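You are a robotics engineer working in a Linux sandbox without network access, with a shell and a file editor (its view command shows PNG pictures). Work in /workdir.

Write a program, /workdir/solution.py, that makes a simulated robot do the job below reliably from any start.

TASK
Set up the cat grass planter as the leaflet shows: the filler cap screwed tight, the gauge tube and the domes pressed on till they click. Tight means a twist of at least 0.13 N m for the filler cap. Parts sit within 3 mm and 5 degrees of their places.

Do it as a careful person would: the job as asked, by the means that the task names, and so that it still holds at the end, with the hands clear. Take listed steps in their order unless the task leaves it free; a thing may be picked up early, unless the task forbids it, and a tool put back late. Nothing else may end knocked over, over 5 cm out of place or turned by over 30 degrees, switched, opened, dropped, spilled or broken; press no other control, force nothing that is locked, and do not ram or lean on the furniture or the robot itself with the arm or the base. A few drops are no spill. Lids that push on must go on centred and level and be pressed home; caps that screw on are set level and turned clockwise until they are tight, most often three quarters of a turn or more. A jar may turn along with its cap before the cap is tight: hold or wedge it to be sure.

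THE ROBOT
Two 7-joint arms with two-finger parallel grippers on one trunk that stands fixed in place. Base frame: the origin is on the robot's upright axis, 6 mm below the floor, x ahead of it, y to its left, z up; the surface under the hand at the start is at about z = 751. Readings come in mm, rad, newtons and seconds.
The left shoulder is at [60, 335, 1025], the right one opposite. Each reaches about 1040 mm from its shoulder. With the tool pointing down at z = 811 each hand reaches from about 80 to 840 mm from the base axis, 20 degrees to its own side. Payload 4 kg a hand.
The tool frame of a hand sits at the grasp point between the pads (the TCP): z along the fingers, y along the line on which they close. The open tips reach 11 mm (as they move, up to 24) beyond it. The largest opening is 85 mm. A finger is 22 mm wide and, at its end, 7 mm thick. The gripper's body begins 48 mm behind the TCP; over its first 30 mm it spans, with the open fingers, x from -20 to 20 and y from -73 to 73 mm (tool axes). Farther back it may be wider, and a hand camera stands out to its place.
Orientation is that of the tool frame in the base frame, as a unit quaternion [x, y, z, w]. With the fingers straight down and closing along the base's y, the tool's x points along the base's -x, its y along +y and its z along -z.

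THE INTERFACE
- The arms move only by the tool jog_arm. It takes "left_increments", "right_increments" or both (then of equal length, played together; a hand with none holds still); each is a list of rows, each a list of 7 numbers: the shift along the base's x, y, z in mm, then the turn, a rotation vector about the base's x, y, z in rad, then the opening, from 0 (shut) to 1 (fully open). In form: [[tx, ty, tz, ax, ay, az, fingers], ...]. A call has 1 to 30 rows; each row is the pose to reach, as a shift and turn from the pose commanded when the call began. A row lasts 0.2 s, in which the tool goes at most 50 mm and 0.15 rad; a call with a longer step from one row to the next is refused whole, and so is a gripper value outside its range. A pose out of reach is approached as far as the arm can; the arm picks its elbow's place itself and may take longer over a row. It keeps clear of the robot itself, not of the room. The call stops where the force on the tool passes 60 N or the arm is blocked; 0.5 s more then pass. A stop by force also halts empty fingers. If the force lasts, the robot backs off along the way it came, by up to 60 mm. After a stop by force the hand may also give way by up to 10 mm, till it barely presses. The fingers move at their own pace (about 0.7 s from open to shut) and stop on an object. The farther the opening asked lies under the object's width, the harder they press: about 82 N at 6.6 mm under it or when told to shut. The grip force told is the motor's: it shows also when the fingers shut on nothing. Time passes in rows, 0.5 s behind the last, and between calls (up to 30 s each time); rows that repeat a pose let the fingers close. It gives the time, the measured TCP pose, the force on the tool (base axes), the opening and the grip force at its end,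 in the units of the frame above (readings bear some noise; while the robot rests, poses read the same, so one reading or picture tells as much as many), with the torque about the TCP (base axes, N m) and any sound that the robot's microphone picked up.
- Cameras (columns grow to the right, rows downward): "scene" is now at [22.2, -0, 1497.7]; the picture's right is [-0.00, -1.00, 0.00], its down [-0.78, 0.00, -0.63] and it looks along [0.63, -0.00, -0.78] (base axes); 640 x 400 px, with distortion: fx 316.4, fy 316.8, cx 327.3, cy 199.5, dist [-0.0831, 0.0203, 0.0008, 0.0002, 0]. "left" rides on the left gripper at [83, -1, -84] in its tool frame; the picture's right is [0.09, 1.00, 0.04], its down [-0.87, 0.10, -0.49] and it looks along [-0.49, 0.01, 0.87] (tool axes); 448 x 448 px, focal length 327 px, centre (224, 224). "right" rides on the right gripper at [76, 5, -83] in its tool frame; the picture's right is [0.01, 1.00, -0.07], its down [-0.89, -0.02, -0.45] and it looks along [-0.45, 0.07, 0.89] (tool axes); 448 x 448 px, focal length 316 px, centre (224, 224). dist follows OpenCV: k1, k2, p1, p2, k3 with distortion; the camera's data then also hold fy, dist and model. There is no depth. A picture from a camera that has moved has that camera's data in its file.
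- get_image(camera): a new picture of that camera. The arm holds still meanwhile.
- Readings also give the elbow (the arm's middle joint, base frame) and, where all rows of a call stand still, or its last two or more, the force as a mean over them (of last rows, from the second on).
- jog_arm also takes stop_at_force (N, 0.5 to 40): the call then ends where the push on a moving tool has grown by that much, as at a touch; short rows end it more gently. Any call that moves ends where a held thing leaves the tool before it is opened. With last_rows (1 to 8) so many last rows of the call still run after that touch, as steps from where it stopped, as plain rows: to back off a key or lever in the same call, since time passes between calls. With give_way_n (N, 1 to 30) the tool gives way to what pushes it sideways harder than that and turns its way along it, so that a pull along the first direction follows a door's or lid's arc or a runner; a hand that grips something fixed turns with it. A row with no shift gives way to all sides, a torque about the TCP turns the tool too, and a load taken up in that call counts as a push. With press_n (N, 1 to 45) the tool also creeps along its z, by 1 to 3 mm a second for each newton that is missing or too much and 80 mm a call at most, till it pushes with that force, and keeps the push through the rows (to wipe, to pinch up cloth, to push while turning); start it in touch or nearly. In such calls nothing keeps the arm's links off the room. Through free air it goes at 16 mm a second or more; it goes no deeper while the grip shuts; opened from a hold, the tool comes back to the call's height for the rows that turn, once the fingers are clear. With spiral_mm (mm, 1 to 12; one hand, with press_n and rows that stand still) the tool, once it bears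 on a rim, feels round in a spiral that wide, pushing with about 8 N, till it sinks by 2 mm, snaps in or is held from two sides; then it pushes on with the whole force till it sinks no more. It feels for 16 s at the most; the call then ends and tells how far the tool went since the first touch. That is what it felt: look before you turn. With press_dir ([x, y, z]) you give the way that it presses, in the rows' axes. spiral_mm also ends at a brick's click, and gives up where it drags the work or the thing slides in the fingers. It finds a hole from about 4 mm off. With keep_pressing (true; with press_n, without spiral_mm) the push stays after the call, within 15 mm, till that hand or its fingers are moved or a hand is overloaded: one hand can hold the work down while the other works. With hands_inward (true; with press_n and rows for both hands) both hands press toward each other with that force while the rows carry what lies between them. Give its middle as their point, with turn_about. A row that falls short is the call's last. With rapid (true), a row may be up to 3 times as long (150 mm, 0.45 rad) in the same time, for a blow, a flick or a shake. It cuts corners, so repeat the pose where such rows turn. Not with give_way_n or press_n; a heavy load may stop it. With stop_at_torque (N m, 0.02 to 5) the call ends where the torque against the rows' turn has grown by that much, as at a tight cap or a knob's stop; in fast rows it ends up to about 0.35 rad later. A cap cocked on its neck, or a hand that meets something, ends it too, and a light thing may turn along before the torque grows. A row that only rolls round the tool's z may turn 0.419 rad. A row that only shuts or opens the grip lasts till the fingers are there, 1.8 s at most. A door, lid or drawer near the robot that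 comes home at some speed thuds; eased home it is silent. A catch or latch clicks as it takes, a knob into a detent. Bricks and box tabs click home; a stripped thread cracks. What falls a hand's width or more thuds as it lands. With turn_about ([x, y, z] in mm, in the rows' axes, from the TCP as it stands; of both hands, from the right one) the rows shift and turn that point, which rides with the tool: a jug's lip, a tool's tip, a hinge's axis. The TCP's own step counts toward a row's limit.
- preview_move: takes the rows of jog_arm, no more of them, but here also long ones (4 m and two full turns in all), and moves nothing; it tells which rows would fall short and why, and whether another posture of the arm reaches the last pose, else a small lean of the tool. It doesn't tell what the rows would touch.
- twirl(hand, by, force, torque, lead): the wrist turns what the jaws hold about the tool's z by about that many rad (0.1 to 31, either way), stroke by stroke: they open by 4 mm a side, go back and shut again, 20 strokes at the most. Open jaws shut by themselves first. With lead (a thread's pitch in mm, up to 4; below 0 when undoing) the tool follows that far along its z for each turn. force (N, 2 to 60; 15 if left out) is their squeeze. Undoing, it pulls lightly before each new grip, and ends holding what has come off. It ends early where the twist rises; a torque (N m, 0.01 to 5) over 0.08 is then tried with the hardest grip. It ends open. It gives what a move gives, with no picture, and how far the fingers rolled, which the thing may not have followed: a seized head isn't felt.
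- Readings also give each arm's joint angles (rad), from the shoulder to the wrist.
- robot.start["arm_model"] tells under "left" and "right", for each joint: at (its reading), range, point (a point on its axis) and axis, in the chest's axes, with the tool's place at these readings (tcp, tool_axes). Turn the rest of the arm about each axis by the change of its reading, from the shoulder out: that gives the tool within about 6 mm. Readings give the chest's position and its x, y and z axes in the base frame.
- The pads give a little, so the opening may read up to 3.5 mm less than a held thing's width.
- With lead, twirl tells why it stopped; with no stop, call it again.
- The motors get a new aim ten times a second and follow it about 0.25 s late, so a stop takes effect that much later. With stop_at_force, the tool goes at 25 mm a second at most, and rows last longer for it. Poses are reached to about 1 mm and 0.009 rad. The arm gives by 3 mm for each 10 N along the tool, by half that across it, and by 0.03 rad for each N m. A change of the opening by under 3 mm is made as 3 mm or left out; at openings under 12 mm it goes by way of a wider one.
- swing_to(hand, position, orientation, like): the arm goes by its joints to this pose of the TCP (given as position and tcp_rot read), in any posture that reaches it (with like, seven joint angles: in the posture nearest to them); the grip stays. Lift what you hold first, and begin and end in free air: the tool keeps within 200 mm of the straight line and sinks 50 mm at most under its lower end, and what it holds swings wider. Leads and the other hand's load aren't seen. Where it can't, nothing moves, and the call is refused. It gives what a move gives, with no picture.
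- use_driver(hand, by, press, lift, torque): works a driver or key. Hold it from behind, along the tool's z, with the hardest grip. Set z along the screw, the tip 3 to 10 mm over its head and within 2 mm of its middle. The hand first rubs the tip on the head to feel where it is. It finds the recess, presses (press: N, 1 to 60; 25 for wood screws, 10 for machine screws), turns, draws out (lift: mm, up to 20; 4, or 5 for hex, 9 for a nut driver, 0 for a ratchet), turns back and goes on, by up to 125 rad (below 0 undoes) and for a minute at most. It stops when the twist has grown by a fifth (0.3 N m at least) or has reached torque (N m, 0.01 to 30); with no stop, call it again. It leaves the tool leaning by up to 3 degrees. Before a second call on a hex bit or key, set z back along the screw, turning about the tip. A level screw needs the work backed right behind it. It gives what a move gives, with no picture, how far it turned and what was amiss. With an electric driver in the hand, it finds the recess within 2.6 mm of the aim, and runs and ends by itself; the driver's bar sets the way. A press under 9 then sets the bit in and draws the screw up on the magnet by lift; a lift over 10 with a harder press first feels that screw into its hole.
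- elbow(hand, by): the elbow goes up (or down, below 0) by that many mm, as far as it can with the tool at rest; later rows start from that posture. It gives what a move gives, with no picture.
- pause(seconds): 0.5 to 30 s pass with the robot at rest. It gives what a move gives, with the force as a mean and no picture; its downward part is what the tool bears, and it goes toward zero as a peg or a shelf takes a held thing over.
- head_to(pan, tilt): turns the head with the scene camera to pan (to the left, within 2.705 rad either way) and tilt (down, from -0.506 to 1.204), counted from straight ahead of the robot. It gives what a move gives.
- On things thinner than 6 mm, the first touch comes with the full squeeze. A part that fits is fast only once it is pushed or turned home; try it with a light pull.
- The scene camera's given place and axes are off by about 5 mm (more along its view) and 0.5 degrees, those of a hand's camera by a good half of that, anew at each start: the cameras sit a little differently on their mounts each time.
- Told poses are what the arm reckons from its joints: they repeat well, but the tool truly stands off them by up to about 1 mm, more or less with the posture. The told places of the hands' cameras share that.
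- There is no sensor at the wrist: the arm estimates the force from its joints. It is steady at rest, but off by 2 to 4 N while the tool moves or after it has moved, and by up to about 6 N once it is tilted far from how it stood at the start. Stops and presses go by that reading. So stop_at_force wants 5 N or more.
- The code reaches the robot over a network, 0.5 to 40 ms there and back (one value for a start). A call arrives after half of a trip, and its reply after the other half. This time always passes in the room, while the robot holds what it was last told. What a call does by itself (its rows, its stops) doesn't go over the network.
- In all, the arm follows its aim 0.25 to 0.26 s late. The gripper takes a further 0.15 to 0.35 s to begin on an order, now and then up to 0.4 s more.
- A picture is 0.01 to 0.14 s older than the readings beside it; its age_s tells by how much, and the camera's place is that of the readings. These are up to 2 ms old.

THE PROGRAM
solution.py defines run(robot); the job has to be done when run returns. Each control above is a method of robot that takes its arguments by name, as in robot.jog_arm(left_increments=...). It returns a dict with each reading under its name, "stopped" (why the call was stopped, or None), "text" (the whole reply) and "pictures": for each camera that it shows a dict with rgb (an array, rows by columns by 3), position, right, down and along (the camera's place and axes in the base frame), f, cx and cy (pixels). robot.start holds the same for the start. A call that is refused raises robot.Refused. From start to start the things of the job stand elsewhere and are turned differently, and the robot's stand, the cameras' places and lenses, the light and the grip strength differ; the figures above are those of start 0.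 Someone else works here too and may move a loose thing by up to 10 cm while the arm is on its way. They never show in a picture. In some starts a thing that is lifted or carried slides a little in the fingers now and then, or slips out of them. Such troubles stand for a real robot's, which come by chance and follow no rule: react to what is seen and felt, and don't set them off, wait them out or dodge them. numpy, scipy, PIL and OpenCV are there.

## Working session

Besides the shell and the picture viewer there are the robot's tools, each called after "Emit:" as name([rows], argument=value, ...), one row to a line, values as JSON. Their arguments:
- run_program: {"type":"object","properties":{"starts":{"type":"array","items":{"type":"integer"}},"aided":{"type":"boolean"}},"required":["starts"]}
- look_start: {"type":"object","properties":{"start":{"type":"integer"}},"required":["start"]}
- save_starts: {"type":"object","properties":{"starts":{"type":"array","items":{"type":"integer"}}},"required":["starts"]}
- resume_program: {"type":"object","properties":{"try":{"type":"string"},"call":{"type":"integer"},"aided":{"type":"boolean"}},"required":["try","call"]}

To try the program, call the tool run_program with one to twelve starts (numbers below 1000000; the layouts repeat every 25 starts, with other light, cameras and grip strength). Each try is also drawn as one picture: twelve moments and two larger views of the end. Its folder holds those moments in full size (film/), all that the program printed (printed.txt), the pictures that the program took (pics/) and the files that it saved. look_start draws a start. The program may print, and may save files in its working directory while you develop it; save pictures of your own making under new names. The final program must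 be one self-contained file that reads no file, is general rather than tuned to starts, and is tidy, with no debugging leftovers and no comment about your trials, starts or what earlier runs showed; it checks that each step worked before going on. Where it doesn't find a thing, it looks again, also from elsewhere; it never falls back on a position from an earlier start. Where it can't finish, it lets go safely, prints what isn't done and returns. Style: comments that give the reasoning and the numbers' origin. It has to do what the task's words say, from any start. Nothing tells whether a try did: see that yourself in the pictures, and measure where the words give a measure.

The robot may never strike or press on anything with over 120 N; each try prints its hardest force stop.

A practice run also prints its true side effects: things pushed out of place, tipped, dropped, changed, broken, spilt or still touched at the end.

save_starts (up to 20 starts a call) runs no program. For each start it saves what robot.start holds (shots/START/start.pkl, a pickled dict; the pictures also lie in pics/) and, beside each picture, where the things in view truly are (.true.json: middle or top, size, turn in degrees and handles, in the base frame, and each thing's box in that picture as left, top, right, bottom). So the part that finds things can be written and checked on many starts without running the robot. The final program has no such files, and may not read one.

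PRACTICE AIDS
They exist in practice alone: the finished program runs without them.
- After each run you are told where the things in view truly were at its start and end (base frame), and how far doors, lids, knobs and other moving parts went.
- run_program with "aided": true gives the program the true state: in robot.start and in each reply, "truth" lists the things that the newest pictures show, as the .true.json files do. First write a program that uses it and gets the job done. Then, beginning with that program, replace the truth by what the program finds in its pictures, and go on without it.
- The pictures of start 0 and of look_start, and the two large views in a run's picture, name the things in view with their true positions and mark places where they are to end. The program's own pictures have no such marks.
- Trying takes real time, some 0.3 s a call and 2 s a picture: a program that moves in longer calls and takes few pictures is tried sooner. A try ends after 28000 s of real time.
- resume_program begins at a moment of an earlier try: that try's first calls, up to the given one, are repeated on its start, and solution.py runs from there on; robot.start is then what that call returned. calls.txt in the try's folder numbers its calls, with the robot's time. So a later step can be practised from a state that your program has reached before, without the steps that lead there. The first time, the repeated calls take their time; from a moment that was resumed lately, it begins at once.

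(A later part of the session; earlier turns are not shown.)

```bash
cd /workdir && cat src/g_bench.py
```

```text
# ---------------------------------------------------------------- what lies where

# How many of each there are, and the likeness from which one is believed; clutter stays below it.
# Plain ones come first, so that a pot's inside or shadow isn't taken for a pellet or a dome.
KIT = {DECK: (1, 0.5), POT: (3, 0.62), CAP: (1, 0.6), FLOAT: (1, 0.6), PELLET: (3, 0.62), TUBE: (1, 0.45), DOME: (3, 0.42)}

# The leaflet's steps. x is the place along the trough, z the height of the part's underside over
# the board once it is set in, and entry how much higher it may first meet something on its way down.
Seat = namedtuple("Seat", "name shape x z entry")
POT_HUES = {"yellow pot": 52, "green pot": 120, "orange pot": 27}       # from the filler to the gauge
STEPS = ([Seat("float", FLOAT, GAUGE, 8.0, 22), Seat("deck", DECK, 0.0, 56.0, 27),
          Seat("filler cap", CAP, FILLER, 80.0, 6), Seat("gauge tube", TUBE, GAUGE, 75.5, 14)] +
         [Seat(name, POT, x, 33.6, 40) for name, x in zip(POT_HUES, HOLES)] +
         [Seat(f"pellet in the {name}", PELLET, x, 38.3, 55) for name, x in zip(POT_HUES, HOLES)] +
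         [Seat(f"dome on the {name}", DOME, x, 88.3, 17) for name, x in zip(POT_HUES, HOLES)])


class Thing:
    """A part of the kit."""

    def __init__(self, shape, pose, hue=0.0):
        self.shape, self.pose, self.hue = shape, pose, hue
        self.sure = True        # false while it has gone from its place, which is still kept clear of
        self.plain = True       # false if it may lie askew, and wants a close look before it is taken
        self.views = []         # the pictures of that close look
        self.hold = None        # its pose in the tool while a hand has it
        self.seat = None
        self.fast = False       # screwed tight or clicked on

    @property
    def middle(self):
        return middle(self.shape, self.pose)


class Bench:
    """The board, the trough, which begins in its middle, and the parts seen so far."""

    def __init__(self, board):
        self.board, self.trough, self.things = board, board, []
        self.mirages = []       # shapes and places that a closer look didn't bear out

    def loose(self, shape=None):
        return [t for t in self.things if shape in (None, t.shape) and not t.seat and not t.hold]

    def seated(self, shape, x):
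        return next((t for t in self.things if t.seat and t.shape is shape and t.seat.x == x), None)

    def missing(self, shape):
        return KIT[shape][0] - sum(t.sure for t in self.things if t.shape is shape)

    def suited(self, seat):
        """The loose parts that may go in the seat. Pots are told apart by the order of their hues."""
        if seat.shape is not POT:
            return self.loose(seat.shape)
        pots = sorted((t for t in self.things if t.shape is POT), key=lambda t: t.hue)
        return [pots[sorted(POT_HUES, key=POT_HUES.get).index(seat.name)]] if len(pots) == 3 else []

    def top(self):
        """The height of the tallest thing; a standing float counts even before it is seen."""
        return max([self.board.p[2] + FLOAT.height] + [t.pose(t.shape.hull)[:, 2].max() for t in self.things if not t.hold])

    def skyline(self):
        """A function that tells the height of whatever is within about 10 mm of the spots under
        some points. Off the board, and on it while a part is missing, anything may stand."""
        def cells(points):
            return np.clip(self.board.local(points)[..., :2] / 2 + 400, 0, 799).astype(np.int32)

        rim = TROUGH.edges[:, 2] > 50
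        solids = [self.board(grid((-490, 490), (-700, 220)))] if not any(map(self.missing, KIT)) else []
        if solids:
            solids += [self.trough(TROUGH.edges[rim, :3]), self.trough(grid((-155, 155), (-50, 50), (6,)))]
            solids += [self.board(circle(18, 12, x, y)[:, :3]) for x, y in RING_PLACES]
            solids += [t.pose(t.shape.hull) for t in self.things if not t.hold]
        heights = np.full((800, 800), self.top(), np.float32)
        for points in sorted(solids, key=lambda points: points[:, 2].max()):
            cv2.fillConvexPoly(heights, cv2.convexHull(cells(points)), float(points[:, 2].max()))
        heights = cv2.dilate(heights, cv2.getStructuringElement(cv2.MORPH_ELLIPSE, (11, 11)))
        return lambda points: heights.T[tuple(np.moveaxis(cells(points), -1, 0))]

    def clearance(self, points, ignore=(), fixtures=True):
        """How near the points come to any part, and to the trough and the board's rings."""
        solids = [(t.shape.bulk, t.pose, t.shape.radius + t.shape.height) for t in self.things
                  if t not in ignore and not t.hold]
        solids += [(TROUGH.bulk, self.trough, 180), (RINGS, self.board, 380)] * fixtures
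        nearest, points = 99.0, points[points[:, 2] < self.board.p[2] + 150]
        for bulk, pose, size in solids:
            near = points[np.abs(points - pose.p).max(1) < size + 45]
            nearest = bulk(pose.local(near)).min(initial=nearest)
        return nearest

    # ---- the planter

    @property
    def base(self):
        """The pose of what shows best of the planter: the trough, or the deck once that is on."""
        deck = self.seated(DECK, 0)
        return deck.pose if deck else self.trough

    def over_planter(self, points):
        return (np.abs(self.trough.local(points)[..., :2]) < (147, 29)).all(-1)

    def seat_pose(self, seat):
        pot = self.seated(POT, seat.x)
        spot = pot.pose.p if pot else self.base([seat.x, 0, 0])
        return Pose([*spot[:2], self.board.p[2] + seat.z], self.base.R)

    def free_seats(self, shape):
        return [seat for seat in STEPS if seat.shape is shape and not self.seated(shape, seat.x)]

    def seat_of(self, thing):
        """The seat in which a loose part rightly sits, as it may after slipping from the fingers; or None."""
        for seat in self.free_seats(thing.shape):
            target = self.seat_pose(seat)
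            turned = thing.shape is DECK and thing.pose.R[:, 0] @ target.R[:, 0] < np.cos(rad(1.5))
            there = np.linalg.norm(thing.middle - middle(thing.shape, target)) < 3 and thing.pose.lean < rad(5)
            if there and not turned and thing in self.suited(seat):
                return seat
        return None

    def planter(self, only=None):
        """The planter, as far as it is built, as one shape in the base's frame; with the edges of
        only one part if so asked. Long edges are thinned out, as they look alike all along.
        The tube and the domes show too faintly to count, and so does what is behind them."""
        shape = DECK if self.seated(DECK, 0) else TROUGH
        parts = [(t, self.base.inverse() * t.pose) for t in self.things if t.seat and t.shape is not DECK]
        lengthwise = np.abs(shape.edges[:, 3]) == 1
        edges = [] if only else [shape.edges[lengthwise][::2], shape.edges[~lengthwise]]
        for thing, pose in parts:
            own = np.hstack([pose(thing.shape.edges[:, :3]), thing.shape.edges[:, 3:] @ pose.R.T])
            edges += [own[own[:, 2] > 25]] * (only in (None, thing) and thing.shape not in (TUBE, DOME))
        bulks = [lambda P, bulk=t.shape.bulk, pose=pose: bulk(pose.local(P)) for t, pose in parts]
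        return Shape(union(shape.bulk, *bulks), edges, shade=shape.shade)

    def track(self, view, far=False):
        """Measures the planter's place afresh, near its last one or far round; tells whether it was
        found. The trough slides easily, and this also takes out the arm's error in this posture."""
        shape, base = self.planter(), self.base
        if far:
            guesses = sweep(view, [shape], base.p, grid(*[np.arange(-130, 131, 3)] * 2), 5,
                            heading(base.R[:, 0]) + rad(np.arange(-40, 41, 2)))
        else:
            shifts = grid(np.arange(-18, 19, 1.5), np.arange(-12, 13, 1.5)) @ base.R.T
            guesses = base, base.moved(shifts[view.score(shape, base, shifts).argmax()])
        fits = [fit_level([view], [shape], guess, [1.5, 1.5, 0.4, rad(1)]) for guess in guesses]
        pose, found = max(fits, key=lambda f: f[1] - 0.005 * min(np.linalg.norm(f[0].p - base.p), 15))
        log("base", pose.p - base.p, f"{np.degrees(wrap(heading(pose.R[:, 0]) - heading(base.R[:, 0]))):.2f} q {found:.2f}")
        if found < 0.45:
            return False
        change = pose * base.inverse()
        change.p[2] = 0
        self.trough = change * self.trough
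        for thing in self.things:
            if thing.seat:
                thing.pose = change * thing.pose
        return True

    def centre(self, view, thing):
        """Measures where a part sits within the play of its seat; tells whether it was seen there."""
        if thing.shape is DECK:
            pose, found = fit_level([view], [DECK], thing.pose, [1, 1, 0.01, rad(0.3)])
            shift = pose.p - thing.pose.p
        else:
            pose, found = fit_level([view], [self.planter(thing)], self.base, [0.8, 0.8, 0.01, 1e-5])
            shift = pose.p - self.base.p
        log("centre", NAMES[thing.shape], shift, f"q {found:.2f}")
        if found > 0.3:
            thing.pose = thing.pose.moved(shift)
        return found > 0.3

    # ---- the loose parts

    def update(self, views):
        """Checks the known parts against the pictures, then seeks those that are missing."""
        for thing in self.loose():
            clear = [view for view in views if in_sight(view, thing.shape, thing.pose) and not self.screened(view, thing)]
            if clear and thing.sure:
                pose, quality = self.refine(clear, thing.shape, thing.pose)
                thing.sure = quality > 0.85 * KIT[thing.shape][1] and np.linalg.norm(pose.p - thing.pose.p) < 7
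                if thing.sure:
                    thing.pose = self.refine(clear + thing.views, thing.shape, thing.pose)[0] if thing.views else pose
                if not thing.sure: log("gone", NAMES[thing.shape], thing.middle, pose.p - thing.pose.p, f"q {quality:.2f}")  # DEV
        z = self.board.p[2]
        grounds = [(z, lambda P: (beyond_board(self.board, P) < 4) & ~self.over_planter(P)),
                   (z - BOARD_THICK, lambda P: np.abs(beyond_board(self.board, P) - 200) < 200)]
        for shape in KIT:
            self.seek(views, shape, grounds)

    def seek_on_planter(self, view, shape):
        """Seeks a part that fell: in a seat, in the trough or across it, on the deck or the pots."""
        seats = [pose for pose in map(self.seat_pose, self.free_seats(shape)) if in_sight(view, shape, pose)]
        self.adopt([view], shape, [self.refine([view], shape, pose) for pose in seats], 0.8 * KIT[shape][1], anywhere=True)
        heights = [59] if shape is DECK else [8] if shape is FLOAT else [74, 93]
        self.seek([view], shape, [(self.board.p[2] + z, self.over_planter) for z in heights])

    def screened(self, view, thing):
        """Whether other things hide much of this one."""
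        points = thing.pose(thing.shape.skin)
        others = [(t.shape, t.pose) for t in self.things if t is not thing and t.sure and
                  np.linalg.norm(t.middle - thing.middle) < 160 + t.shape.radius] + [(TROUGH, self.trough)]
        return np.any([hidden(shape.bulk, pose.local(points), pose.local(view.camera.p))
                       for shape, pose in others], axis=0).mean() > 0.3

    @staticmethod
    def refine(views, shape, pose):
        if shape is DECK:
            return fit_level(views, [DECK], pose, [3, 3, 0.5, rad(2)])
        return fit_round(views, shape, pose)

    def vacant(self, shape, pose):
        """Whether nothing known is where this part would be."""
        point, girth = middle(shape, pose), min(shape.radius, 14) - 5
        for t in self.things:
            at = t.pose.local(point)
            if t.shape is DECK:
                inside = (np.abs(at[:2]) < (145, 27)).all() and not t.seat
            else:
                inside = t.shape.solid(at) < girth
            if inside and t.sure and not t.hold:
                return False
        return TROUGH.bulk(self.trough.local(point)) > girth

    def mirage(self, shape, pose):
        return any(s is shape and np.linalg.norm(middle(shape, pose) - point) < 10 for s, point in self.mirages)

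    def candidates(self, views, shape, rests, grounds):
        """Fitted poses of a round part with their likeness."""
        tried, found = [], []
        for view in views:
            for pose in [p for p in suggest(view, shape, rests, grounds)[:60] if self.vacant(shape, p)][:12]:
                if not any(np.linalg.norm(pose.p - p.p) < 8 and pose.axis @ p.axis > 0.9 for p in tried):
                    tried.append(pose)
                    found.append(settle(views, self.board, shape, pose))
        return found

    @staticmethod
    def deck_candidates(views, z, under):
        found = []
        for view in views:
            spots = view.on_plane(grid(np.arange(60, 390, 4), np.arange(20, 330, 4))[:, :2], z + 18) - UP * 18
            spots = spots[under(spots)]
            if len(spots) and not any(quality > 0.65 for _, quality in found):
                centre = view.on_plane(np.array([224, 140]), z)
                found += [either_way([view], DECK, pose, [3, 3, 0.5, rad(2)])
                          for pose in sweep(view, [DECK], centre, spots - centre, 2) if view.shows(pose(DECK.skin)).mean() > 0.9]
        return found

    def seek(self, views, shape, grounds):
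        """Adds what it can find of the missing parts of this shape, standing or else lying."""
        if not self.missing(shape):
            return
        if shape is DECK:
            found = self.deck_candidates(views, *grounds[0])
        else:
            found = self.candidates(views, shape, [shape.resting(UP)], grounds)
            self.adopt(views, shape, found, KIT[shape][1] + (1 if shape is TUBE else 0.15))
            if self.missing(shape):
                # A dome is so round that it passes for lying from any side.
                lying = self.candidates(views, shape, [shape.lying(yaw) for yaw in rad(np.arange(0, 360, 20))], grounds)
                found += [(pose, quality - 0.15 * (shape is DOME)) for pose, quality in lying]
        self.adopt(views, shape, found, KIT[shape][1])

    def adopt(self, views, shape, found, enough, anywhere=False):
        for pose, quality in sorted(found, key=lambda f: -f[1]):
            if quality > enough and self.missing(shape) and not self.mirage(shape, pose) and (anywhere or self.vacant(shape, pose)):
                thing = Thing(shape, pose, self.hue(views, pose) if shape is POT else 0.0)
                gone = [t for t in self.loose(shape) if not t.sure]
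                if gone:
                    old = min(gone, key=lambda t: np.linalg.norm(t.middle - thing.middle) + 20 * abs(t.hue - thing.hue))
                    self.things.remove(old)
                    # The tube's ends look alike, but rolling or being shifted doesn't swap them.
                    if shape is TUBE and old.pose.axis @ pose.axis < -0.7:
                        thing.pose = end_for_end(shape, pose)
                thing.plain = not gone and pose.lean < 0.07 and (shape is DECK or not near_edge(self.board, shape, pose))
                self.things.append(thing)
                log("found", NAMES[shape], thing.middle.round(), f"lean {np.degrees(pose.lean):.0f} q {quality:.2f} hue {thing.hue:.0f}")

    def examine(self, thing, views):
        """Finds from pictures from two sides how a part lies; it may lean on anything."""
        shape = thing.shape
        views = [view for view in views if in_sight(view, shape, thing.pose)]
        if not views:
            pose, quality = thing.pose, 0.0
        elif shape is DECK:
            pose, quality = fit_level(views, [DECK], thing.pose, [3, 3, 4, rad(2)])
        else:
            guesses = [thing.pose] + [end_for_end(shape, thing.pose)] * bool(thing.pose.lean > 1 and shape is not TUBE)
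            fits = [settle(views, self.board, shape, guess) for guess in guesses]
            # A free fit always does a little better, so it has to do clearly better to be believed.
            free = [fit_round(views, shape, guess.moved(0, tip, thing.middle), 6, rad(12))
                    for guess in guesses for tip in [0 * UP, *(0.3 * level(a) for a in rad([0, 90, 180, 270]))]]
            log("examine", np.round([q for _, q in fits + free], 2))
            pose, quality = max(fits + [(pose, quality - 0.07) for pose, quality in free], key=lambda f: f[1])
        log("examined", NAMES[shape], middle(shape, pose), f"lean {np.degrees(pose.lean):.0f} to {np.degrees(heading(pose.axis)):.0f} q {quality:.2f}")
        if quality > 0.8 * KIT[shape][1]:
            thing.pose, thing.views, thing.plain = pose, views, True
        else:
            thing.sure = False
            self.mirages.append((shape, thing.middle))

    @staticmethod
    def hue(views, pose):
        collar = pose(circle(17, 54)[:, :3])
        return np.median([view.sample(view.hsv, np.round(view.project(collar))[None])[0, :, 0]
                          for view in views if in_sight(view, POT, pose)] or 0)
```

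```bash
cd /workdir && cat src/h_plan.py
```

```text
# ---------------------------------------------------------------- choosing a hand and a grasp

# height: where the pads bear on the part. lowest: how far down on it their corners may come and still
# clear its seat. width: what the gap reads on it. squeeze: how much less is asked; 3.6 mm gives
# 20 to 25 N, and less on the peat, which is soft.
Grip = namedtuple("Grip", "height lowest width squeeze")
GRIPS = {FLOAT: Grip(70, 60, 12.0, 3.6), DECK: Grip(14, 7.5, 54.0, 5.5), CAP: Grip(11, 3, 31.5, 3.6),
         TUBE: Grip(25, 8, 25.7, 3.6), POT: Grip(49, 42, 43.7, 3.6), PELLET: Grip(61, 55.5, 26.0, 4.4),
         DOME: Grip(20, 8, 43.8, 3.6)}
PAD_DEPTH = 6.0             # from the finger tips to the point that bears on the part
YAWS = rad(np.arange(-180, 180, 15))

Plan = namedtuple("Plan", "cost hand thing pick opening target place seat")


@lru_cache(maxsize=None)
def hand_skin(gap):
    """Points all over the fingers, the gripper's body, its plug and its camera, in the tool frame."""
    points = [grid((-20, 0, 20), np.linspace(-60, 60, 9), (-50, -78)),
              grid((-57, -45, -33), (-20, 0, 20), (-90, -110, -130)),
              grid(np.linspace(40, 100, 6), (-14, 0, 14), (-87, -106, -125))]
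    points += [circle(45, z)[::8, :3] for z in (-85, -115, -150, -190)]
    for corners, step in zip(finger_blocks(gap), (4, 9, 12, 12) * 2):
        outline = corners[::2]
        rim = np.vstack([outline] + [line(a, b, step)[:, :3] for a, b in zip(outline, np.roll(outline, 1, 0))])
        points += [rim * (across, 1, 1) for across in np.linspace(-1, 1, 5 if step < 5 else 3)]
    return np.vstack(points)


def corner_drop(tilt):
    """How far a tilted finger's lowest corner is below the point that bears."""
    return PAD_DEPTH * np.cos(tilt) + 10 * abs(np.sin(tilt))


def tool_at(point, yaw, tilt, gap):
    """The tool's pose when its pads bear at the point."""
    R = tool_axes(yaw, tilt)
    return Pose(point - (tip_reach(gap) - PAD_DEPTH) * R[:, 2], R)


def endwise(hold):
    """Whether a part is held by its two ends; hold is its pose in the tool."""
    return abs(hold.axis[1]) > 0.7


def span(shape, hold):
    return shape.height if endwise(hold) else GRIPS[shape].width


def tool_for(hold, target, yaw):
    """The tool's pose, with this yaw, that brings a part to the target."""
    tilt = wrap(np.arctan2(hold.axis[0], -hold.axis[2]) - np.arctan2(target.axis @ level(yaw), target.axis[2]))
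    R = tool_axes(yaw, rad(15) if endwise(hold) else tilt)
    return Pose(target.p - R @ hold.p, R)


def yaws_for(shape, hold, target):
    """The yaws with which a part can be put there: any at all for a round one that is to stand."""
    if shape is DECK:
        return [heading(target.R[:, 0]) - heading(tool_for(hold, target, 0).R @ hold.R[:, 0])]
    if np.sin(target.lean) < 0.1:
        return [] if endwise(hold) else YAWS
    return heading(target.axis) + np.array([np.sign(hold.axis[1]) * np.pi / 2] if endwise(hold) else [0, np.pi])


def gripped(thing, tool):
    """A part's pose in the tool once the pads have squared it up and centred it between them."""
    hold, centre = tool.inverse() * thing.pose, tool.local(thing.middle)
    for column in (2, 0) if thing.shape is DECK else () if endwise(hold) else (2,):
        hold = hold.moved(0, np.cross(hold.R[:, column], unit(hold.R[:, column] * (1, 0, 1))), centre)
    return hold.moved(-centre * (0, 1, 0))


def measure_hold(view, thing):
    """Sees how the part sits in the fingers now. It can only shift and turn in the plane of the pads,
    and a long slide is believed only if it explains the picture much better than a short one."""
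    pads = UP * (tip_reach(span(thing.shape, thing.hold)) - PAD_DEPTH)
    shape, fits = HELD_DOME if thing.shape is DOME else thing.shape, []

    def slid(x):
        return thing.hold.moved([x[0], 0, x[1]], [0, x[2], 0], pads)
    for spread, reaches, doubt in ([1.2, 1, rad(1)], (7, 4, 2.5), 0), ([5, 5, rad(8)], (14, 9, 6, 4, 2.5), 0.2):
        x, (found,) = fit(lambda x: [(view, view.camera, shape, view.tool * slid(x))], spread, reaches)
        fits.append((found - doubt, slid(x)))
        log("hold", x[:2], f"{np.degrees(x[2]):.1f} q {found:.2f}")
    thing.hold = max(fits, key=lambda f: f[0])[1]


class Planner:
    """Weighs the ways to take a part and to put it somewhere by the room that they leave."""

    def __init__(self, bench):
        self.bench = bench
        self.failed = []        # hands and poses at which a move came to grief

    def above(self, tool, thing=None, hold=None, top=None):
        """The tool's pose raised so that the hand and its load pass 18 mm over everything."""
        points = hand_skin(30.0)[::3] if thing is None else np.vstack([hand_skin(30.0)[::3], hold(thing.shape.hull)])
        return tool.moved(UP * max((top or self.bench.top()) + 18 - tool.p[2] - (points @ tool.R[2]).min(), 15))

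    def route(self, hand, goal):
        """The poses along which to carry the load to the goal. A part that falls far may bounce off
        the table, whose edge is just before the board's; so of a sheaf of curves, each 14 mm over
        whatever lies under it, this takes the one that keeps lowest and farthest from that edge."""
        start, board, skyline = hand.pose, self.bench.board, self.bench.skyline()
        load = hand.load.hold(hand.load.shape.hull)
        turns = np.array([pose.R for pose in [start] + hand.path(start, goal, rows=100)])
        spread = np.vstack([load, hand_skin(round(hand.gap))[::2]]) @ turns.transpose(0, 2, 1)
        s, ways = np.linspace(0, 1, len(turns))[:, None], []
        for pull in [(start.p + goal.p) / 2, *board(grid(np.arange(-360, 361, 90), (-110, 0, 110)))]:
            way = ((1 - s) ** 2 * start.p + 2 * s * (1 - s) * pull + s ** 2 * goal.p) * (1, 1, 0)
            run = np.cumsum(np.linalg.norm(np.gradient(way, axis=0), axis=1) + 1)
            need = (skyline(way[:, None] + spread) + 14 - spread[..., 2]).max(1)
            need[[0, -1]] = np.maximum(need[[0, -1]], [start.p[2], goal.p[2]])
            way[:, 2] = (need - 2 * np.maximum(np.abs(run - run[:, None]) - 8, 0)).max(1)
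            fall = way[:, 2] + spread[:, :len(load), 2].min(1) - board.p[2]
            peril = 1 + 6 * np.exp(-np.maximum(board.local(way)[:, 1] + BOARD_HALF[1], 0) / 70)
            ways.append((((fall + 10) * peril * np.gradient(run)).sum(), way))
        for _, way in sorted(ways, key=lambda w: w[0]):
            if all(hand.ease(Pose(p, R)) > -0.03 for p, R in zip(way[::4], turns[::4])):
                poses = hand.path(start, Pose(way[0], start.R), 15)
                for pose in map(Pose, way, turns):
                    if np.linalg.norm(pose.p - poses[-1].p) > 18 or np.abs(pose.R - poses[-1].R).max() > 0.06:
                        poses += hand.path(poses[-1], pose)
                return poses + hand.path(poses[-1], pose)
        over = [self.above(pose.moved(-UP * 15), hand.load, hand.load.hold) for pose in (start, goal)]
        return hand.path(start, over[0], 20) + hand.path(*over, 30)

    def strain(self, hand, *tools):
        """A cost that grows as the arm nears its limits or twists its wrist."""
        ease = min(hand.ease(tool) for tool in tools)
        if ease < 0:
            return np.inf
        again = sum(hand is h and np.linalg.norm((t.p - tools[0].p)[:2]) < 30 and np.abs(t.R - tools[0].R).max() < 0.3
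                    for h, t in self.failed)
        twist = abs(wrap(tool_angles(tools[0].R)[0] - heading(tools[0].p - hand.shoulder)))
        return 8 * max(0.35 - ease, 0) + 0.3 * twist + 4 * again

    def crowding(self, tool, gap, ignore, fixtures=True):
        """A cost that grows as the hand, coming straight down to the pose, nears other things."""
        board, skin = self.bench.board, tool(hand_skin(round(gap)))
        # The fingers may come close to the board, but not the body or the camera.
        body = skin[hand_skin(round(gap))[:, 2] < -45]
        if (skin[:, 2] < floor_at(board, skin)).any() or body[:, 2].min() < board.p[2] + 8:
            return np.inf
        clearance = self.bench.clearance(np.vstack([skin + UP * rise for rise in (0, 10, 25, 50)]), ignore, fixtures)
        # What stands beside and behind the board hasn't been looked at, so the hand keeps away from there.
        x, y, z = board.local(body).T
        outside = max(np.abs(x[z < 170]).max(initial=0) - BOARD_HALF[0] - 70, 3 * (y.max() - BOARD_HALF[1]), 0)
        return np.inf if clearance < 0.5 else max(10 - clearance, 0) ** 2 / 15 + outside / 20

    def grasps(self, thing):
        """Lists of poses in which to take the thing, each with a cost; within a list it sits alike in the hand."""
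        shape, pose, grip, board = thing.shape, thing.pose, GRIPS[thing.shape], self.bench.board

        def grasp(yaw, tilt, height=None, along=0.0, width=grip.width, lowest=1.5):
            if height is None:
                height = max(grip.height, grip.lowest + corner_drop(tilt))
            point = pose([along, 0, height])
            floor = floor_at(board, point + (width / 2 + 25) * unit(board.p - point))
            point[2] = max(point[2], floor + lowest + corner_drop(tilt))
            return tool_at(point, yaw, tilt, width)

        if shape is DECK:
            return [(abs(along) / 30, [grasp(heading(pose.R[:, 0]) + side, tilt, along=along)])
                    for side in (0, np.pi) for tilt in rad([0, 15, 30, 45]) for along in (0, -31, 31)]
        if pose.lean < 0.07:
            return [(0, [grasp(yaw, tilt) for yaw in YAWS]) for tilt in rad([0, 10, 20, 30, 40, 50])]
        if np.sin(pose.lean) < 0.07:
            return [(0, [grasp(yaw, tilt, 0.4 * shape.height) for yaw in YAWS]) for tilt in rad([-45, -30, 30, 45, 55])]
        # The fingers close across a leaning or lying part, so that a swing of the wrist rights it.
        heights = [(0, None)] if pose.lean < rad(50) else [(0, min(grip.height, 0.8 * shape.height))]
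        heights += [(0.5, 18), (1, 11), (2, 32), (2, 5)] * (shape is TUBE)
        ways = [(cost, [grasp(heading(pose.axis) + side, tilt, height)])
                for cost, height in heights for side in (0, np.pi) for tilt in rad(np.arange(-45, 61, 7.5))]
        if abs(pose.axis[2]) < 0.25 and shape.height < 70:
            # Out of a tight place, as between two of the board's rings, it comes by its ends.
            ways += [(4, [grasp(heading(pose.axis) + side, tilt, shape.height / 2, width=shape.height, lowest=14)])
                     for side in rad([90, -90]) for tilt in rad([0, 15, 30])]
        return ways

    def picks(self, hands, thing):
        """For each hand and each way of holding the thing, the best pose and opening to take it with."""
        top = self.bench.top()
        for hand, (extra, family) in product(hands, self.grasps(thing)):
            width = span(thing.shape, family[0].inverse() * thing.pose)
            strains = [self.strain(hand, tool, self.above(tool, thing, tool.inverse() * thing.pose, top)) for tool in family]
            best = (np.inf,)
            for i, (spare, tight) in product(np.argsort(strains), [(16, 0), (10, 1), (6, 3)]):
                cost = extra + strains[i] + tight
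                if cost < best[0]:
                    cost += self.crowding(family[i], width + spare, [thing])
                if cost < best[0]:
                    best = (cost, hand, family[i], width + spare)
            if best[0] < np.inf:
                yield best

    def placing(self, hand, thing, hold, start, targets, seat=None, limit=np.inf):
        """The cost, target and tool pose of the best way to put down a thing held so, if there is
        one that costs less than the limit. Each target is a pose and a cost."""
        best, grip, top = (limit, None, None), GRIPS[thing.shape], self.bench.top()
        ignore = [thing] + [t for t in self.bench.things if seat and t.seat and (t.shape is DECK or t.seat.x == seat.x)]
        for target, extra in sorted(targets, key=lambda t: t[1]):
            options = []
            for yaw in yaws_for(thing.shape, hold, target) if extra < best[0] else ():
                tool = tool_for(hold, target, yaw)
                tilt = tool_angles(tool.R)[1]
                pads = tool(UP * (tip_reach(grip.width) - PAD_DEPTH))[2] - target.p[2]
                # Over a seat the camera has to look down, and the finger tips have to stay clear.
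                apt = tilt > rad(-10) and pads - corner_drop(tilt) > grip.lowest - 2 if seat else tilt > rad(-48)
                if apt and tilt < rad(62):
                    strain = self.strain(hand, tool, self.above(tool, thing, hold, top))
                    options.append((strain + extra + 1.5 * abs(tilt - rad(15)), tool))
            for cost, tool in sorted(options, key=lambda option: option[0]):
                if cost < best[0]:
                    cost += self.crowding(tool, span(thing.shape, hold) + 9, ignore, fixtures=not seat)
                if cost < best[0]:
                    way = hand.path(self.above(start, thing, hold, top), self.above(tool, thing, hold, top))
                    if min(hand.ease(pose) for pose in way) > -0.03:
                        best = (cost, target, tool)
        return best

    def free_spots(self, thing):
        """Places on the board with room all round, best in front of the trough; each with a cost."""
        spots = self.bench.board(grid(np.arange(-360, 361, 30), np.arange(-120, 121, 20)))
        room = np.array([self.bench.clearance(spot + grid([0], [0], [5, 20, 45]), [thing]) for spot in spots])
        cost = np.linalg.norm(spots - self.bench.board([0, -110, 0]), axis=1) / 200
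        cost += np.maximum(thing.shape.radius + 40 - room, 0) / 10 + np.maximum(spots[:, 0] - 760, 0) / 40
        return [(spots[i], cost[i]) for i in np.argsort(cost) if room[i] > thing.shape.radius + 12][:20]

    def halts(self, thing):
        """Targets, with their costs, on which to put a part down so as to take it anew: the deck
        turned round, others standing, or else lying with the top toward the robot, which is how
        they are easiest to stand up."""
        if thing.shape is DECK:
            return [(thing.pose.moved(0, UP * np.pi), 3)]
        spots = self.free_spots(thing)
        return ([(Pose(spot), cost + 3) for spot, cost in spots] +
                [(thing.shape.lying(np.pi + off).moved(spot), cost + 5 + 2 * abs(off)) for spot, cost in spots for off in YAWS[::2]])

    def choose(self, hands, things, seat=None):
        """The cheapest plan to bring one of the things to the seat, or else to a halt; or None."""
        plan = None
        for direct, thing in product((True, False) if seat else (False,), things):
            # The tube lies truly level, so it alone is held well enough to be set in as it is taken.
            ready = thing.pose.lean < 0.07 or thing.shape is TUBE
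            if not ready if direct else plan and plan.cost < 4:
                continue
            targets = [(self.bench.seat_pose(seat), 0)] if direct else self.halts(thing)
            for cost, hand, pick, opening in sorted(self.picks(hands, thing), key=lambda p: p[0]):
                more, target, place = self.placing(hand, thing, pick.inverse() * thing.pose, pick, targets,
                                                   seat if direct else None, plan.cost - cost if plan else np.inf)
                if place:
                    plan = Plan(cost + more, hand, thing, pick, opening, target, place, seat if direct else None)
        return plan

    def make_room(self, hands, thing):
        """A plan to move a near neighbour of the thing out of the way, or None."""
        others = sorted((t for t in self.bench.loose() if t is not thing and t.sure and t.shape is not DECK),
                        key=lambda t: np.linalg.norm(t.middle - thing.middle))
        plans = (self.choose(hands, [t]) for t in others if np.linalg.norm(t.middle - thing.middle) < 90)
        return next((plan for plan in plans if plan), None)
```

```bash
cd /workdir && cat src/i_job.py
```

```text
# ---------------------------------------------------------------- the job

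BOARD_Z = 755.0             # a first guess only: the table is at about 751, give or take 10
PITCH, THREAD = 3.0, 4 * np.pi      # the cap sinks 3 mm a turn and bottoms out after two turns


class Job:
    def __init__(self, robot):
        self.robot = robot
        self.troubles = (Trouble, robot.Refused)
        readings = dict(robot.start)
        self.hands = [Hand(robot, name, readings) for name in ("left", "right")]
        self.bench = self.planner = None
        self.screwed = 0.0

    # ---- getting about

    def travel(self, hand, goal, opening=None):
        """Goes over everything to the goal, which is itself clear; a load may end up higher."""
        for other in self.hands:
            if other is not hand:
                self.retire(other)
        try:
            if hand.load:
                hand.follow(self.planner.route(hand, goal))
            else:
                self.rise(hand)
                hand.opening = min(opening, 85.0)
                hand.move(goal)
        except Trouble:
            self.planner.failed += [(hand, goal)] * (hand.gripping or not hand.load)
            raise

    def rise(self, hand):
        clear = self.planner.above(hand.pose.moved(-UP * 500))
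        if hand.pose.p[2] < clear.p[2] - 5:
            hand.move(Pose(clear.p, tool_axes(*tool_angles(clear.R))), pace=20, within=8)

    def retire(self, hand):
        self.rise(hand)
        hand.park()

    # ---- looking

    def look(self, hand):
        """A picture from the hand, which also shows how its load, if any, sits in the fingers."""
        view = hand.picture()
        balance_on_board(view, self.bench.board)
        if hand.load:
            measure_hold(view, hand.load)
            view.cover((view.tool * hand.load.hold)(hand.load.shape.hull))
        return view

    def view_of(self, point, distance, swing=0.0, slant=0.0, hand=None):
        """Goes to look at a point, with the nearer hand unless one is named; a list of one picture or none."""
        for hand in [hand] if hand else sorted(self.hands, key=lambda h: np.linalg.norm(point - h.shoulder)):
            tool = hand.viewpoint(point, distance, swing, slant)
            if tool:
                self.travel(hand, tool, opening=85)
                return [self.look(hand)]
        return []

    def find_trough(self):
        """Finds the white trough and the board under it from the head, which looks round if need be."""
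        centre, found = np.array([680, 0, BOARD_Z]), []
        shifts = grid(np.arange(-300, 301, 8), np.arange(-520, 521, 8))
        for pan in None, 0.35, -0.35:
            if pan:
                self.robot.head_to(pan=pan, tilt=0.85)
            view = View(self.robot.get_image(camera="scene")["pictures"]["scene"])
            white = view.sample(cv2.blur(view.rgb.min(-1), (15, 15)), view.project(centre + shifts + UP * 40)[None])[0]
            found += [fit_level([view], [TROUGH, BOARD], guess, [10, 10, 6, rad(3)], (4, 3, 2))
                      for guess in sweep(view, [TROUGH, BOARD], centre, shifts[white > np.median(white)], 6)]
            pose, quality = max(found, key=lambda f: f[1])
            log("trough", pose.p, quality)
            if quality > 0.5:
                break
        return pose

    def set_up(self):
        """Each hand surveys its half of the board, and the trough from three sides."""
        for hand in self.hands:
            hand.park()
        self.bench = Bench(self.find_trough())
        self.planner = Planner(self.bench)
        survey, troughs = [], []
        for hand in self.hands:
            def views(*spots):
                return [view for x, y, z, *how in spots for view in self.view_of(self.bench.board([-hand.side * x, y, z]), *how, hand=hand)]
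            wide = views((380, -60, 20, 380), (230, -60, 20, 380), (40, -55, 30, 380))
            close = views((100, 0, 50, 240, rad(60)), (100, 0, 50, 240, rad(-60)))
            hand.mount, trough = calibrate(wide + close, self.bench.trough)
            log("calibrated", hand.name, hand.mount.p, np.degrees(Rotation.from_matrix(hand.mount.R).as_rotvec()), trough.p)
            survey, troughs = survey + wide[::-1], troughs + [trough]
            self.bench.board = self.bench.trough = Pose(
                np.mean([t.p for t in troughs], 0), turn(UP * heading(sum(t.R[:, 0] for t in troughs))))
        self.bench.update(survey)
        for shape in KIT:
            self.search(shape)

    def sight_planter(self, hand):
        """Measures the planter's place from where the hand is, or else from higher up, and comes back."""
        view, here, opening = self.look(hand), hand.pose, hand.opening
        if self.bench.track(view):
            return view
        for swing in 0, rad(50):
            for view in self.view_of(self.bench.base.p, 380, swing, hand=hand):
                if self.bench.track(view, far=True):
                    self.travel(hand, here, opening)
                    return view
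        raise Trouble("the planter isn't to be seen")

    def search(self, shape):
        """Looks for missing parts: round where they were last, then all over the board and beside it."""
        bench = self.bench
        last = [t.middle for t in bench.loose(shape) if not t.sure]
        spots = [(point, *how) for how in ((320, 0.0), (340, rad(70), rad(10))) for point in last]
        around = bench.board(grid((-480, -300, -100, 100, 300, 480), (-230, -60, 130)))
        spots += [(point, 380) for point in sorted(around, key=lambda p: np.linalg.norm(p - (last or [bench.board.p])[0]))]
        for spot in spots:
            for view in self.view_of(*spot) if bench.missing(shape) else ():
                bench.update([view])
                if last:
                    bench.seek_on_planter(view, shape)

    def inspect(self, thing):
        self.bench.examine(thing, [view for swing in rad([55, -55]) for view in self.view_of(thing.middle, 310, swing, rad(12))])

    def find(self, seat):
        """The loose parts that may go in the seat, each with its pose known well enough to take it."""
        bench, shape = self.bench, seat.shape
        for _ in range(3):
            if not bench.suited(seat) or not all(t.sure for t in bench.loose(shape)):
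                self.search(shape)
            for thing in [t for t in bench.loose(shape) if not t.sure]:
                # What shows nowhere may have dropped into its seat; a touch will tell.
                if shape in (DECK, POT) or bench.mirage(shape, bench.seat_pose(seat)):
                    bench.things.remove(thing)
                else:
                    thing.pose, thing.sure = bench.seat_pose(seat), True
            # What fell on the planter is in the way there, so it comes first.
            things = [t for t in bench.suited(seat) if bench.over_planter(t.middle)] or bench.suited(seat)
            for thing in things:
                if not thing.plain and not bench.seat_of(thing):
                    self.inspect(thing)
            if things and all(t.sure for t in things):
                return things
        raise Trouble("it is nowhere to be seen")

    # ---- handling

    def take(self, plan, seat):
        """Goes to the part, plans again on a last look, and grips it.
        Returns the new plan, or None if the part isn't there any more."""
        hand, thing, grip = plan.hand, plan.thing, GRIPS[plan.thing.shape]
        self.travel(hand, self.planner.above(plan.pick), opening=plan.opening + 20)
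        self.bench.update([self.look(hand)])
        if not thing.sure:
            return None
        plan = self.planner.choose([hand], [thing], seat)
        if not plan:
            return None
        log("plan", hand.name, NAMES[thing.shape], f"{plan.cost:.1f}", bool(plan.seat), np.degrees(tool_angles(plan.pick.R)).round(), plan.opening, np.degrees(tool_angles(plan.place.R)).round(), "at", thing.middle, f"lean {np.degrees(thing.pose.lean):.0f} to {np.degrees(heading(thing.pose.axis)):.0f}")
        self.travel(hand, self.planner.above(plan.pick), opening=plan.opening)
        if abs(hand.gap - plan.opening) > 2:
            hand.grip(plan.opening)
        thing.plain, thing.views = False, []
        # With the finger tips just over the part, a glance tells whether it is still there.
        tips = plan.pick(hand_skin(round(plan.opening)))[:, 2].min()
        touched = hand.lower(plan.pick.moved(UP * (thing.pose(thing.shape.hull)[:, 2].max() + 6 - tips)))
        pose, quality = self.bench.refine([self.look(hand)], thing.shape, thing.pose)
        log("glance", NAMES[thing.shape], pose.p - thing.pose.p, f"q {quality:.2f}")
        if quality < 0.5 * KIT[thing.shape][1]:
            thing.sure = False
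            return None
        width = span(thing.shape, plan.pick.inverse() * thing.pose)
        if (touched or hand.lower(plan.pick)) and hand.pose.p[2] > plan.pick.p[2] + 2.5:
            self.planner.failed.append((hand, plan.pick))
            raise Trouble("the fingers met something on their way down")
        hand.grip(width - grip.squeeze)
        log("grip", hand.pose.p - plan.pick.p, hand.gap, hand.read("gripper_force"))
        if not hand.gripping or hand.gap > width + 4:
            self.planner.failed.append((hand, plan.pick))
            raise Trouble("the fingers didn't close on it")
        hand.load, thing.hold = thing, gripped(thing, hand.pose)
        return plan

    def let_go(self, hand, pose):
        thing, hand.load = hand.load, None
        thing.pose, thing.hold = pose, None
        hand.grip(hand.gap + 9)
        self.rise(hand)

    def set_down(self, hand, target, place):
        """Lowers the load until it rests on the board, and lets go."""
        thing = hand.load
        self.travel(hand, place)
        self.look(hand)
        tool = tool_for(thing.hold, target, tool_angles(place.R)[0])
        hand.lower(tool, beyond=12, force=6)
        log("set down", hand.pose.p - tool.p, f"lean {np.degrees(target.lean):.0f}")
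        if hand.pose.p[2] > tool.p[2] + 10:
            self.planner.failed += [(hand, place)] * 3
            raise Trouble("something is in the way where it was to be put")
        thing.plain = target.lean < 0.07
        self.let_go(hand, target)

    def set_aside(self, hand):
        """Puts the load where it is handy for a new grasp, or else back where it came from."""
        thing = hand.load
        targets = self.planner.halts(thing) + [(thing.pose, 0 if thing.shape is DECK else 12)]
        _, target, place = self.planner.placing(hand, thing, thing.hold, hand.pose, targets)
        if not place:
            raise Trouble("there is nowhere to put it")
        self.set_down(hand, target, place)

    def insert(self, hand, seat, tool):
        """Sets the load in its seat, and tells whether it went in. The trough is too light to feel
        about in, so a part that stays proud is lifted and aimed anew. The later aims stray a little
        along the camera's line of sight, in which the load's place is least certain."""
        bench, thing, shape = self.bench, hand.load, seat.shape
        yaw, blocked = tool_angles(tool.R)[0], 0
        for stray, slack in (0, 2.5), (0, 3), (1.2, 3.5), (-1.2, 4.5):
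            # The deck waits to one side, where it doesn't hide the trough.
            self.travel(hand, self.planner.above(tool, thing, thing.hold).moved(bench.trough.R @ [0, -70 * (shape is DECK), 0]))
            view = self.sight_planter(hand)
            if shape in (PELLET, DOME):
                bench.centre(view, bench.seated(POT, seat.x))
            target = bench.seat_pose(seat)
            yaw = yaws_for(shape, thing.hold, target)[0] if shape is DECK else yaw
            tool = tool_for(thing.hold, target, yaw).moved(stray * level(yaw))
            hand.heard = ""
            touched = hand.descend(tool, seat.entry + 6, beyond=14)
            proud = hand.pose.p[2] - tool.p[2]
            log("inserted", hand.pose.p - tool.p, hand.read("contact_force"))
            # Parts that go in deep drop the rest of the way once they are let go.
            if touched and proud < slack + 2.5 * (shape not in (DECK, CAP, DOME)):
                thing.seat, thing.fast = seat, "snap" in hand.heard
                self.let_go(hand, target)
                return True
            # Upside down, the tube comes to rest on the float and a dome on its pellet, 13 and 15 mm proud.
            blocked += 10 < proud < 19
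            if blocked == {TUBE: 1, DOME: 2}.get(shape):
                thing.hold, thing.pose = end_for_end(shape, thing.hold), end_for_end(shape, thing.pose)
                break
        self.set_aside(hand)
        return False

    def secure(self):
        """Brings in whatever lies on its side at the board's edge, before it rolls off the table."""
        for thing in self.bench.loose():
            if thing.pose.lean > 1 and near_edge(self.bench.board, thing.shape, thing.pose):
                self.inspect(thing)
                plan = thing.sure and self.planner.choose(self.hands, [thing])
                plan = plan and self.take(plan, None)
                if plan:
                    self.set_down(plan.hand, plan.target, plan.place)

    def bring(self, seat):
        """Gets a part into the seat, after whatever turning over it needs."""
        for _ in range(12):
            things = self.find(seat)
            if self.bench.seat_of(things[0]):
                # It fell into a seat; only a touch can tell a pellet from the dark inside of a pot.
                thing = things[0]
                thing.seat = self.bench.seat_of(thing)
                thing.pose = self.bench.seat_pose(thing.seat)
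                if thing.shape in (FLOAT, PELLET):
                    self.rise(self.feel(thing))
            else:
                plan = self.planner.choose(self.hands, things, seat) or self.planner.make_room(self.hands, things[0])
                if not plan:
                    things[0].plain = False
                    raise Trouble("no hand can get at it")
                plan = self.take(plan, seat if plan.thing in things else None)
                if plan and not plan.seat:
                    self.set_down(plan.hand, plan.target, plan.place)
                elif plan and self.insert(plan.hand, seat, plan.place) and seat.shape in (FLOAT, DECK, POT, PELLET):
                    if not self.bench.centre(self.sight_planter(plan.hand), plan.thing):
                        plan.thing.seat, plan.thing.sure = None, False
            if self.bench.seated(seat.shape, seat.x):
                return
        raise Trouble("it won't go in")

    # ---- fastening

    def screw(self, thing):
        """Screws the cap on, stroke by stroke, pushing down so that the light trough can't turn along.
        It is tight when, at the thread's end, two nudges in a row meet a twist of more than 0.33 N m:
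        well over the 0.13 asked, and over the 0.29 that a free cap can seem to take. Where the pads
        slide before that, six nudges have to meet 0.2 N m on average."""
        grip = GRIPS[CAP]

        def tool(yaw, tilt):
            sunk = PITCH * min(self.screwed, THREAD) / (2 * np.pi)
            return tool_at(thing.pose(UP * (max(grip.height, grip.lowest + corner_drop(tilt)) - sunk)), yaw, tilt, grip.width)

        def twist(by):
            """Turns clockwise, and returns the twist that it met."""
            hand.push(15)
            here = hand.pose
            angles = [*np.linspace(0, by, min(int(by / 0.05) + 2, 28))[1:], by, by]
            stopped = hand.jog([here.moved(-UP * PITCH * a / (2 * np.pi), -UP * a, thing.pose.p) for a in angles], stop_at_torque=0.45)
            self.screwed += wrap(tool_angles(here.R)[0] - tool_angles(hand.pose.R)[0])
            log("twist", f"{np.degrees(by):.0f} {np.degrees(self.screwed):.0f}", bool(stopped), hand.read("torque")[2], hand.read("contact_force"), hand.gap, hand.read("gripper_force"))
            return 0.45 if stopped else hand.read("torque")[2]

        options = []
        for hand, tilt, half in product(self.hands, rad([0, 10, 20, 30, 40]), rad([75, 60, 45, 30])):
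            yaws = heading(thing.pose.p - hand.shoulder) + np.linspace(half, -half, 5)
            cost = self.planner.strain(hand, *[pose for yaw in yaws for pose in (tool(yaw, tilt), self.planner.above(tool(yaw, tilt)))])
            options.append((cost + 2 * tilt - 1.5 * half, hand, tilt, yaws[0], 2 * half))
        _, hand, tilt, first, stroke = min(options, key=lambda option: option[0])
        log("screw", hand.name, np.degrees([tilt, first, stroke]))
        self.travel(hand, self.planner.above(tool(first, tilt)), opening=grip.width + 14)
        self.sight_planter(hand)
        hand.descend(tool(first, tilt), 20)
        met = [0.0] * 6
        while not thing.fast:
            hand.move(tool(first, tilt), pace=10)
            hand.grip(grip.width - 8)
            if abs(hand.gap - grip.width) > 3:
                thing.seat, thing.sure, self.screwed = None, False, 0.0
                raise Trouble("it isn't on its neck")
            began = self.screwed
            for _ in range(10):
                left = stroke - (self.screwed - began)
                if left > 0.15 and not thing.fast:
                    met.append(twist(np.clip(THREAD - 0.15 - self.screwed, 0.2, left)) * (self.screwed > THREAD - 0.1))
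                    thing.fast = min(met[-2:]) > 0.33 or np.mean(met[-6:]) > 0.2
            hand.push(1)
            hand.grip(grip.width + 14)
            if not thing.fast and not began + 0.3 < self.screwed < 2.2 * THREAD:
                raise Trouble("it doesn't run down its thread")
        thing.pose = thing.pose.moved(-UP * PITCH * THREAD / (2 * np.pi))
        self.rise(hand)

    def feel(self, thing):
        """Checks by touch that a part's top is where its seat puts it. Returns the hand, still touching."""
        def tool(hand, tilt):
            top = thing.pose(UP * thing.shape.height)
            R = tool_axes(heading(top - hand.shoulder), tilt)
            return Pose(top - R @ [-7.5 * (tilt > 0), 0, tip_reach(0)], R)      # tilted tips bear on their rear edge

        def cost(option):
            hand, tilt = option
            parked = np.linalg.norm(hand.pose.p - thing.pose.p) > 250
            return self.planner.strain(hand, tool(*option), self.planner.above(tool(*option))) + 3 * tilt + parked

        hand, tilt = min(product(self.hands, rad([0, 10, 20, 30, 40])), key=cost)
        self.travel(hand, self.planner.above(tool(hand, tilt)), opening=0)
        self.sight_planter(hand)
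        hand.descend(tool(hand, tilt), 8, beyond=12)
        high = hand.pose.p[2] - tool(hand, tilt).p[2]
        log("felt", hand.name, f"{np.degrees(tilt):.0f}", hand.pose.p - tool(hand, tilt).p)
        if high < -5:
            self.bench.mirages.append((thing.shape, thing.middle))
        if not -5 < high < 3.5:
            thing.seat, thing.sure, thing.pose = None, high > 0, thing.pose.moved(UP * high)
            raise Trouble("it doesn't sit in its seat")
        return hand

    def press(self, thing):
        """Presses on the part's top with the shut finger tips till it clicks, which takes up to
        42 N as the arm reckons it. In a grip it would slide before that."""
        hand = self.feel(thing)
        hand.heard = ""
        for force, extra in (40, 0), (45, 3):
            if not thing.fast:
                way = hand.push(force, 15, extra)
                thing.fast = "snap" in hand.heard
                log("pressed", force, hand.read("contact_force"), hand.heard)
        hand.jog([hand.pose.moved(-way * d) for d in np.linspace(8, 48, 6)])
        self.rise(hand)
        if not thing.fast:
            raise Trouble("it didn't click")

    # ---- the steps

    def install(self, seat):
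        if not self.bench.seated(seat.shape, seat.x):
            self.bring(seat)
        thing = self.bench.seated(seat.shape, seat.x)
        fasten = {CAP: self.screw, TUBE: self.press, DOME: self.press}.get(seat.shape)
        if fasten and not thing.fast:
            fasten(thing)

    def free(self, hand):
        """Empties the hand without dropping anything, and takes it up clear of the work."""
        if hand.load and hand.gripping:
            try:
                self.set_aside(hand)
            except self.troubles:
                if hand.load and hand.gripping:
                    hand.lower(hand.pose.moved(-UP * 250))
        if hand.load:
            below = middle(hand.load.shape, hand.pose * hand.load.hold)
            hand.load.sure = False
            self.let_go(hand, Pose([*below[:2], self.bench.board.p[2]], self.bench.board.R))
        elif hand.gripping:
            hand.grip(hand.gap + 9)
        self.rise(hand)

    def attempt(self, name, step, *arguments):
        """Does a step, tidying up and beginning it afresh where it goes wrong; tells whether it got done."""
        for again in range(6):
            try:
                for hand in self.hands * bool(again and self.bench):
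                    self.free(hand)
                step(*arguments)
                return True
            except self.troubles as trouble:
                print(f"{name}: {trouble}")
                log("TROUBLE", name, trouble)
        return False

    def withdraw(self):
        for hand in self.hands:
            self.free(hand)
            hand.park()


def run(robot):
    job, undone = Job(robot), list(STEPS)
    if job.attempt("survey", job.set_up):
        job.attempt("parts at the edge", job.secure)
        for seat in STEPS:
            log("==", seat.name)
            if job.attempt(seat.name, job.install, seat):
                undone.remove(seat)
            elif not job.bench.seated(seat.shape, seat.x):
                break
    job.attempt("withdrawing", job.withdraw)
    print("Not done: " + ", ".join(seat.name for seat in undone) if undone else "The planter is set up.")
```

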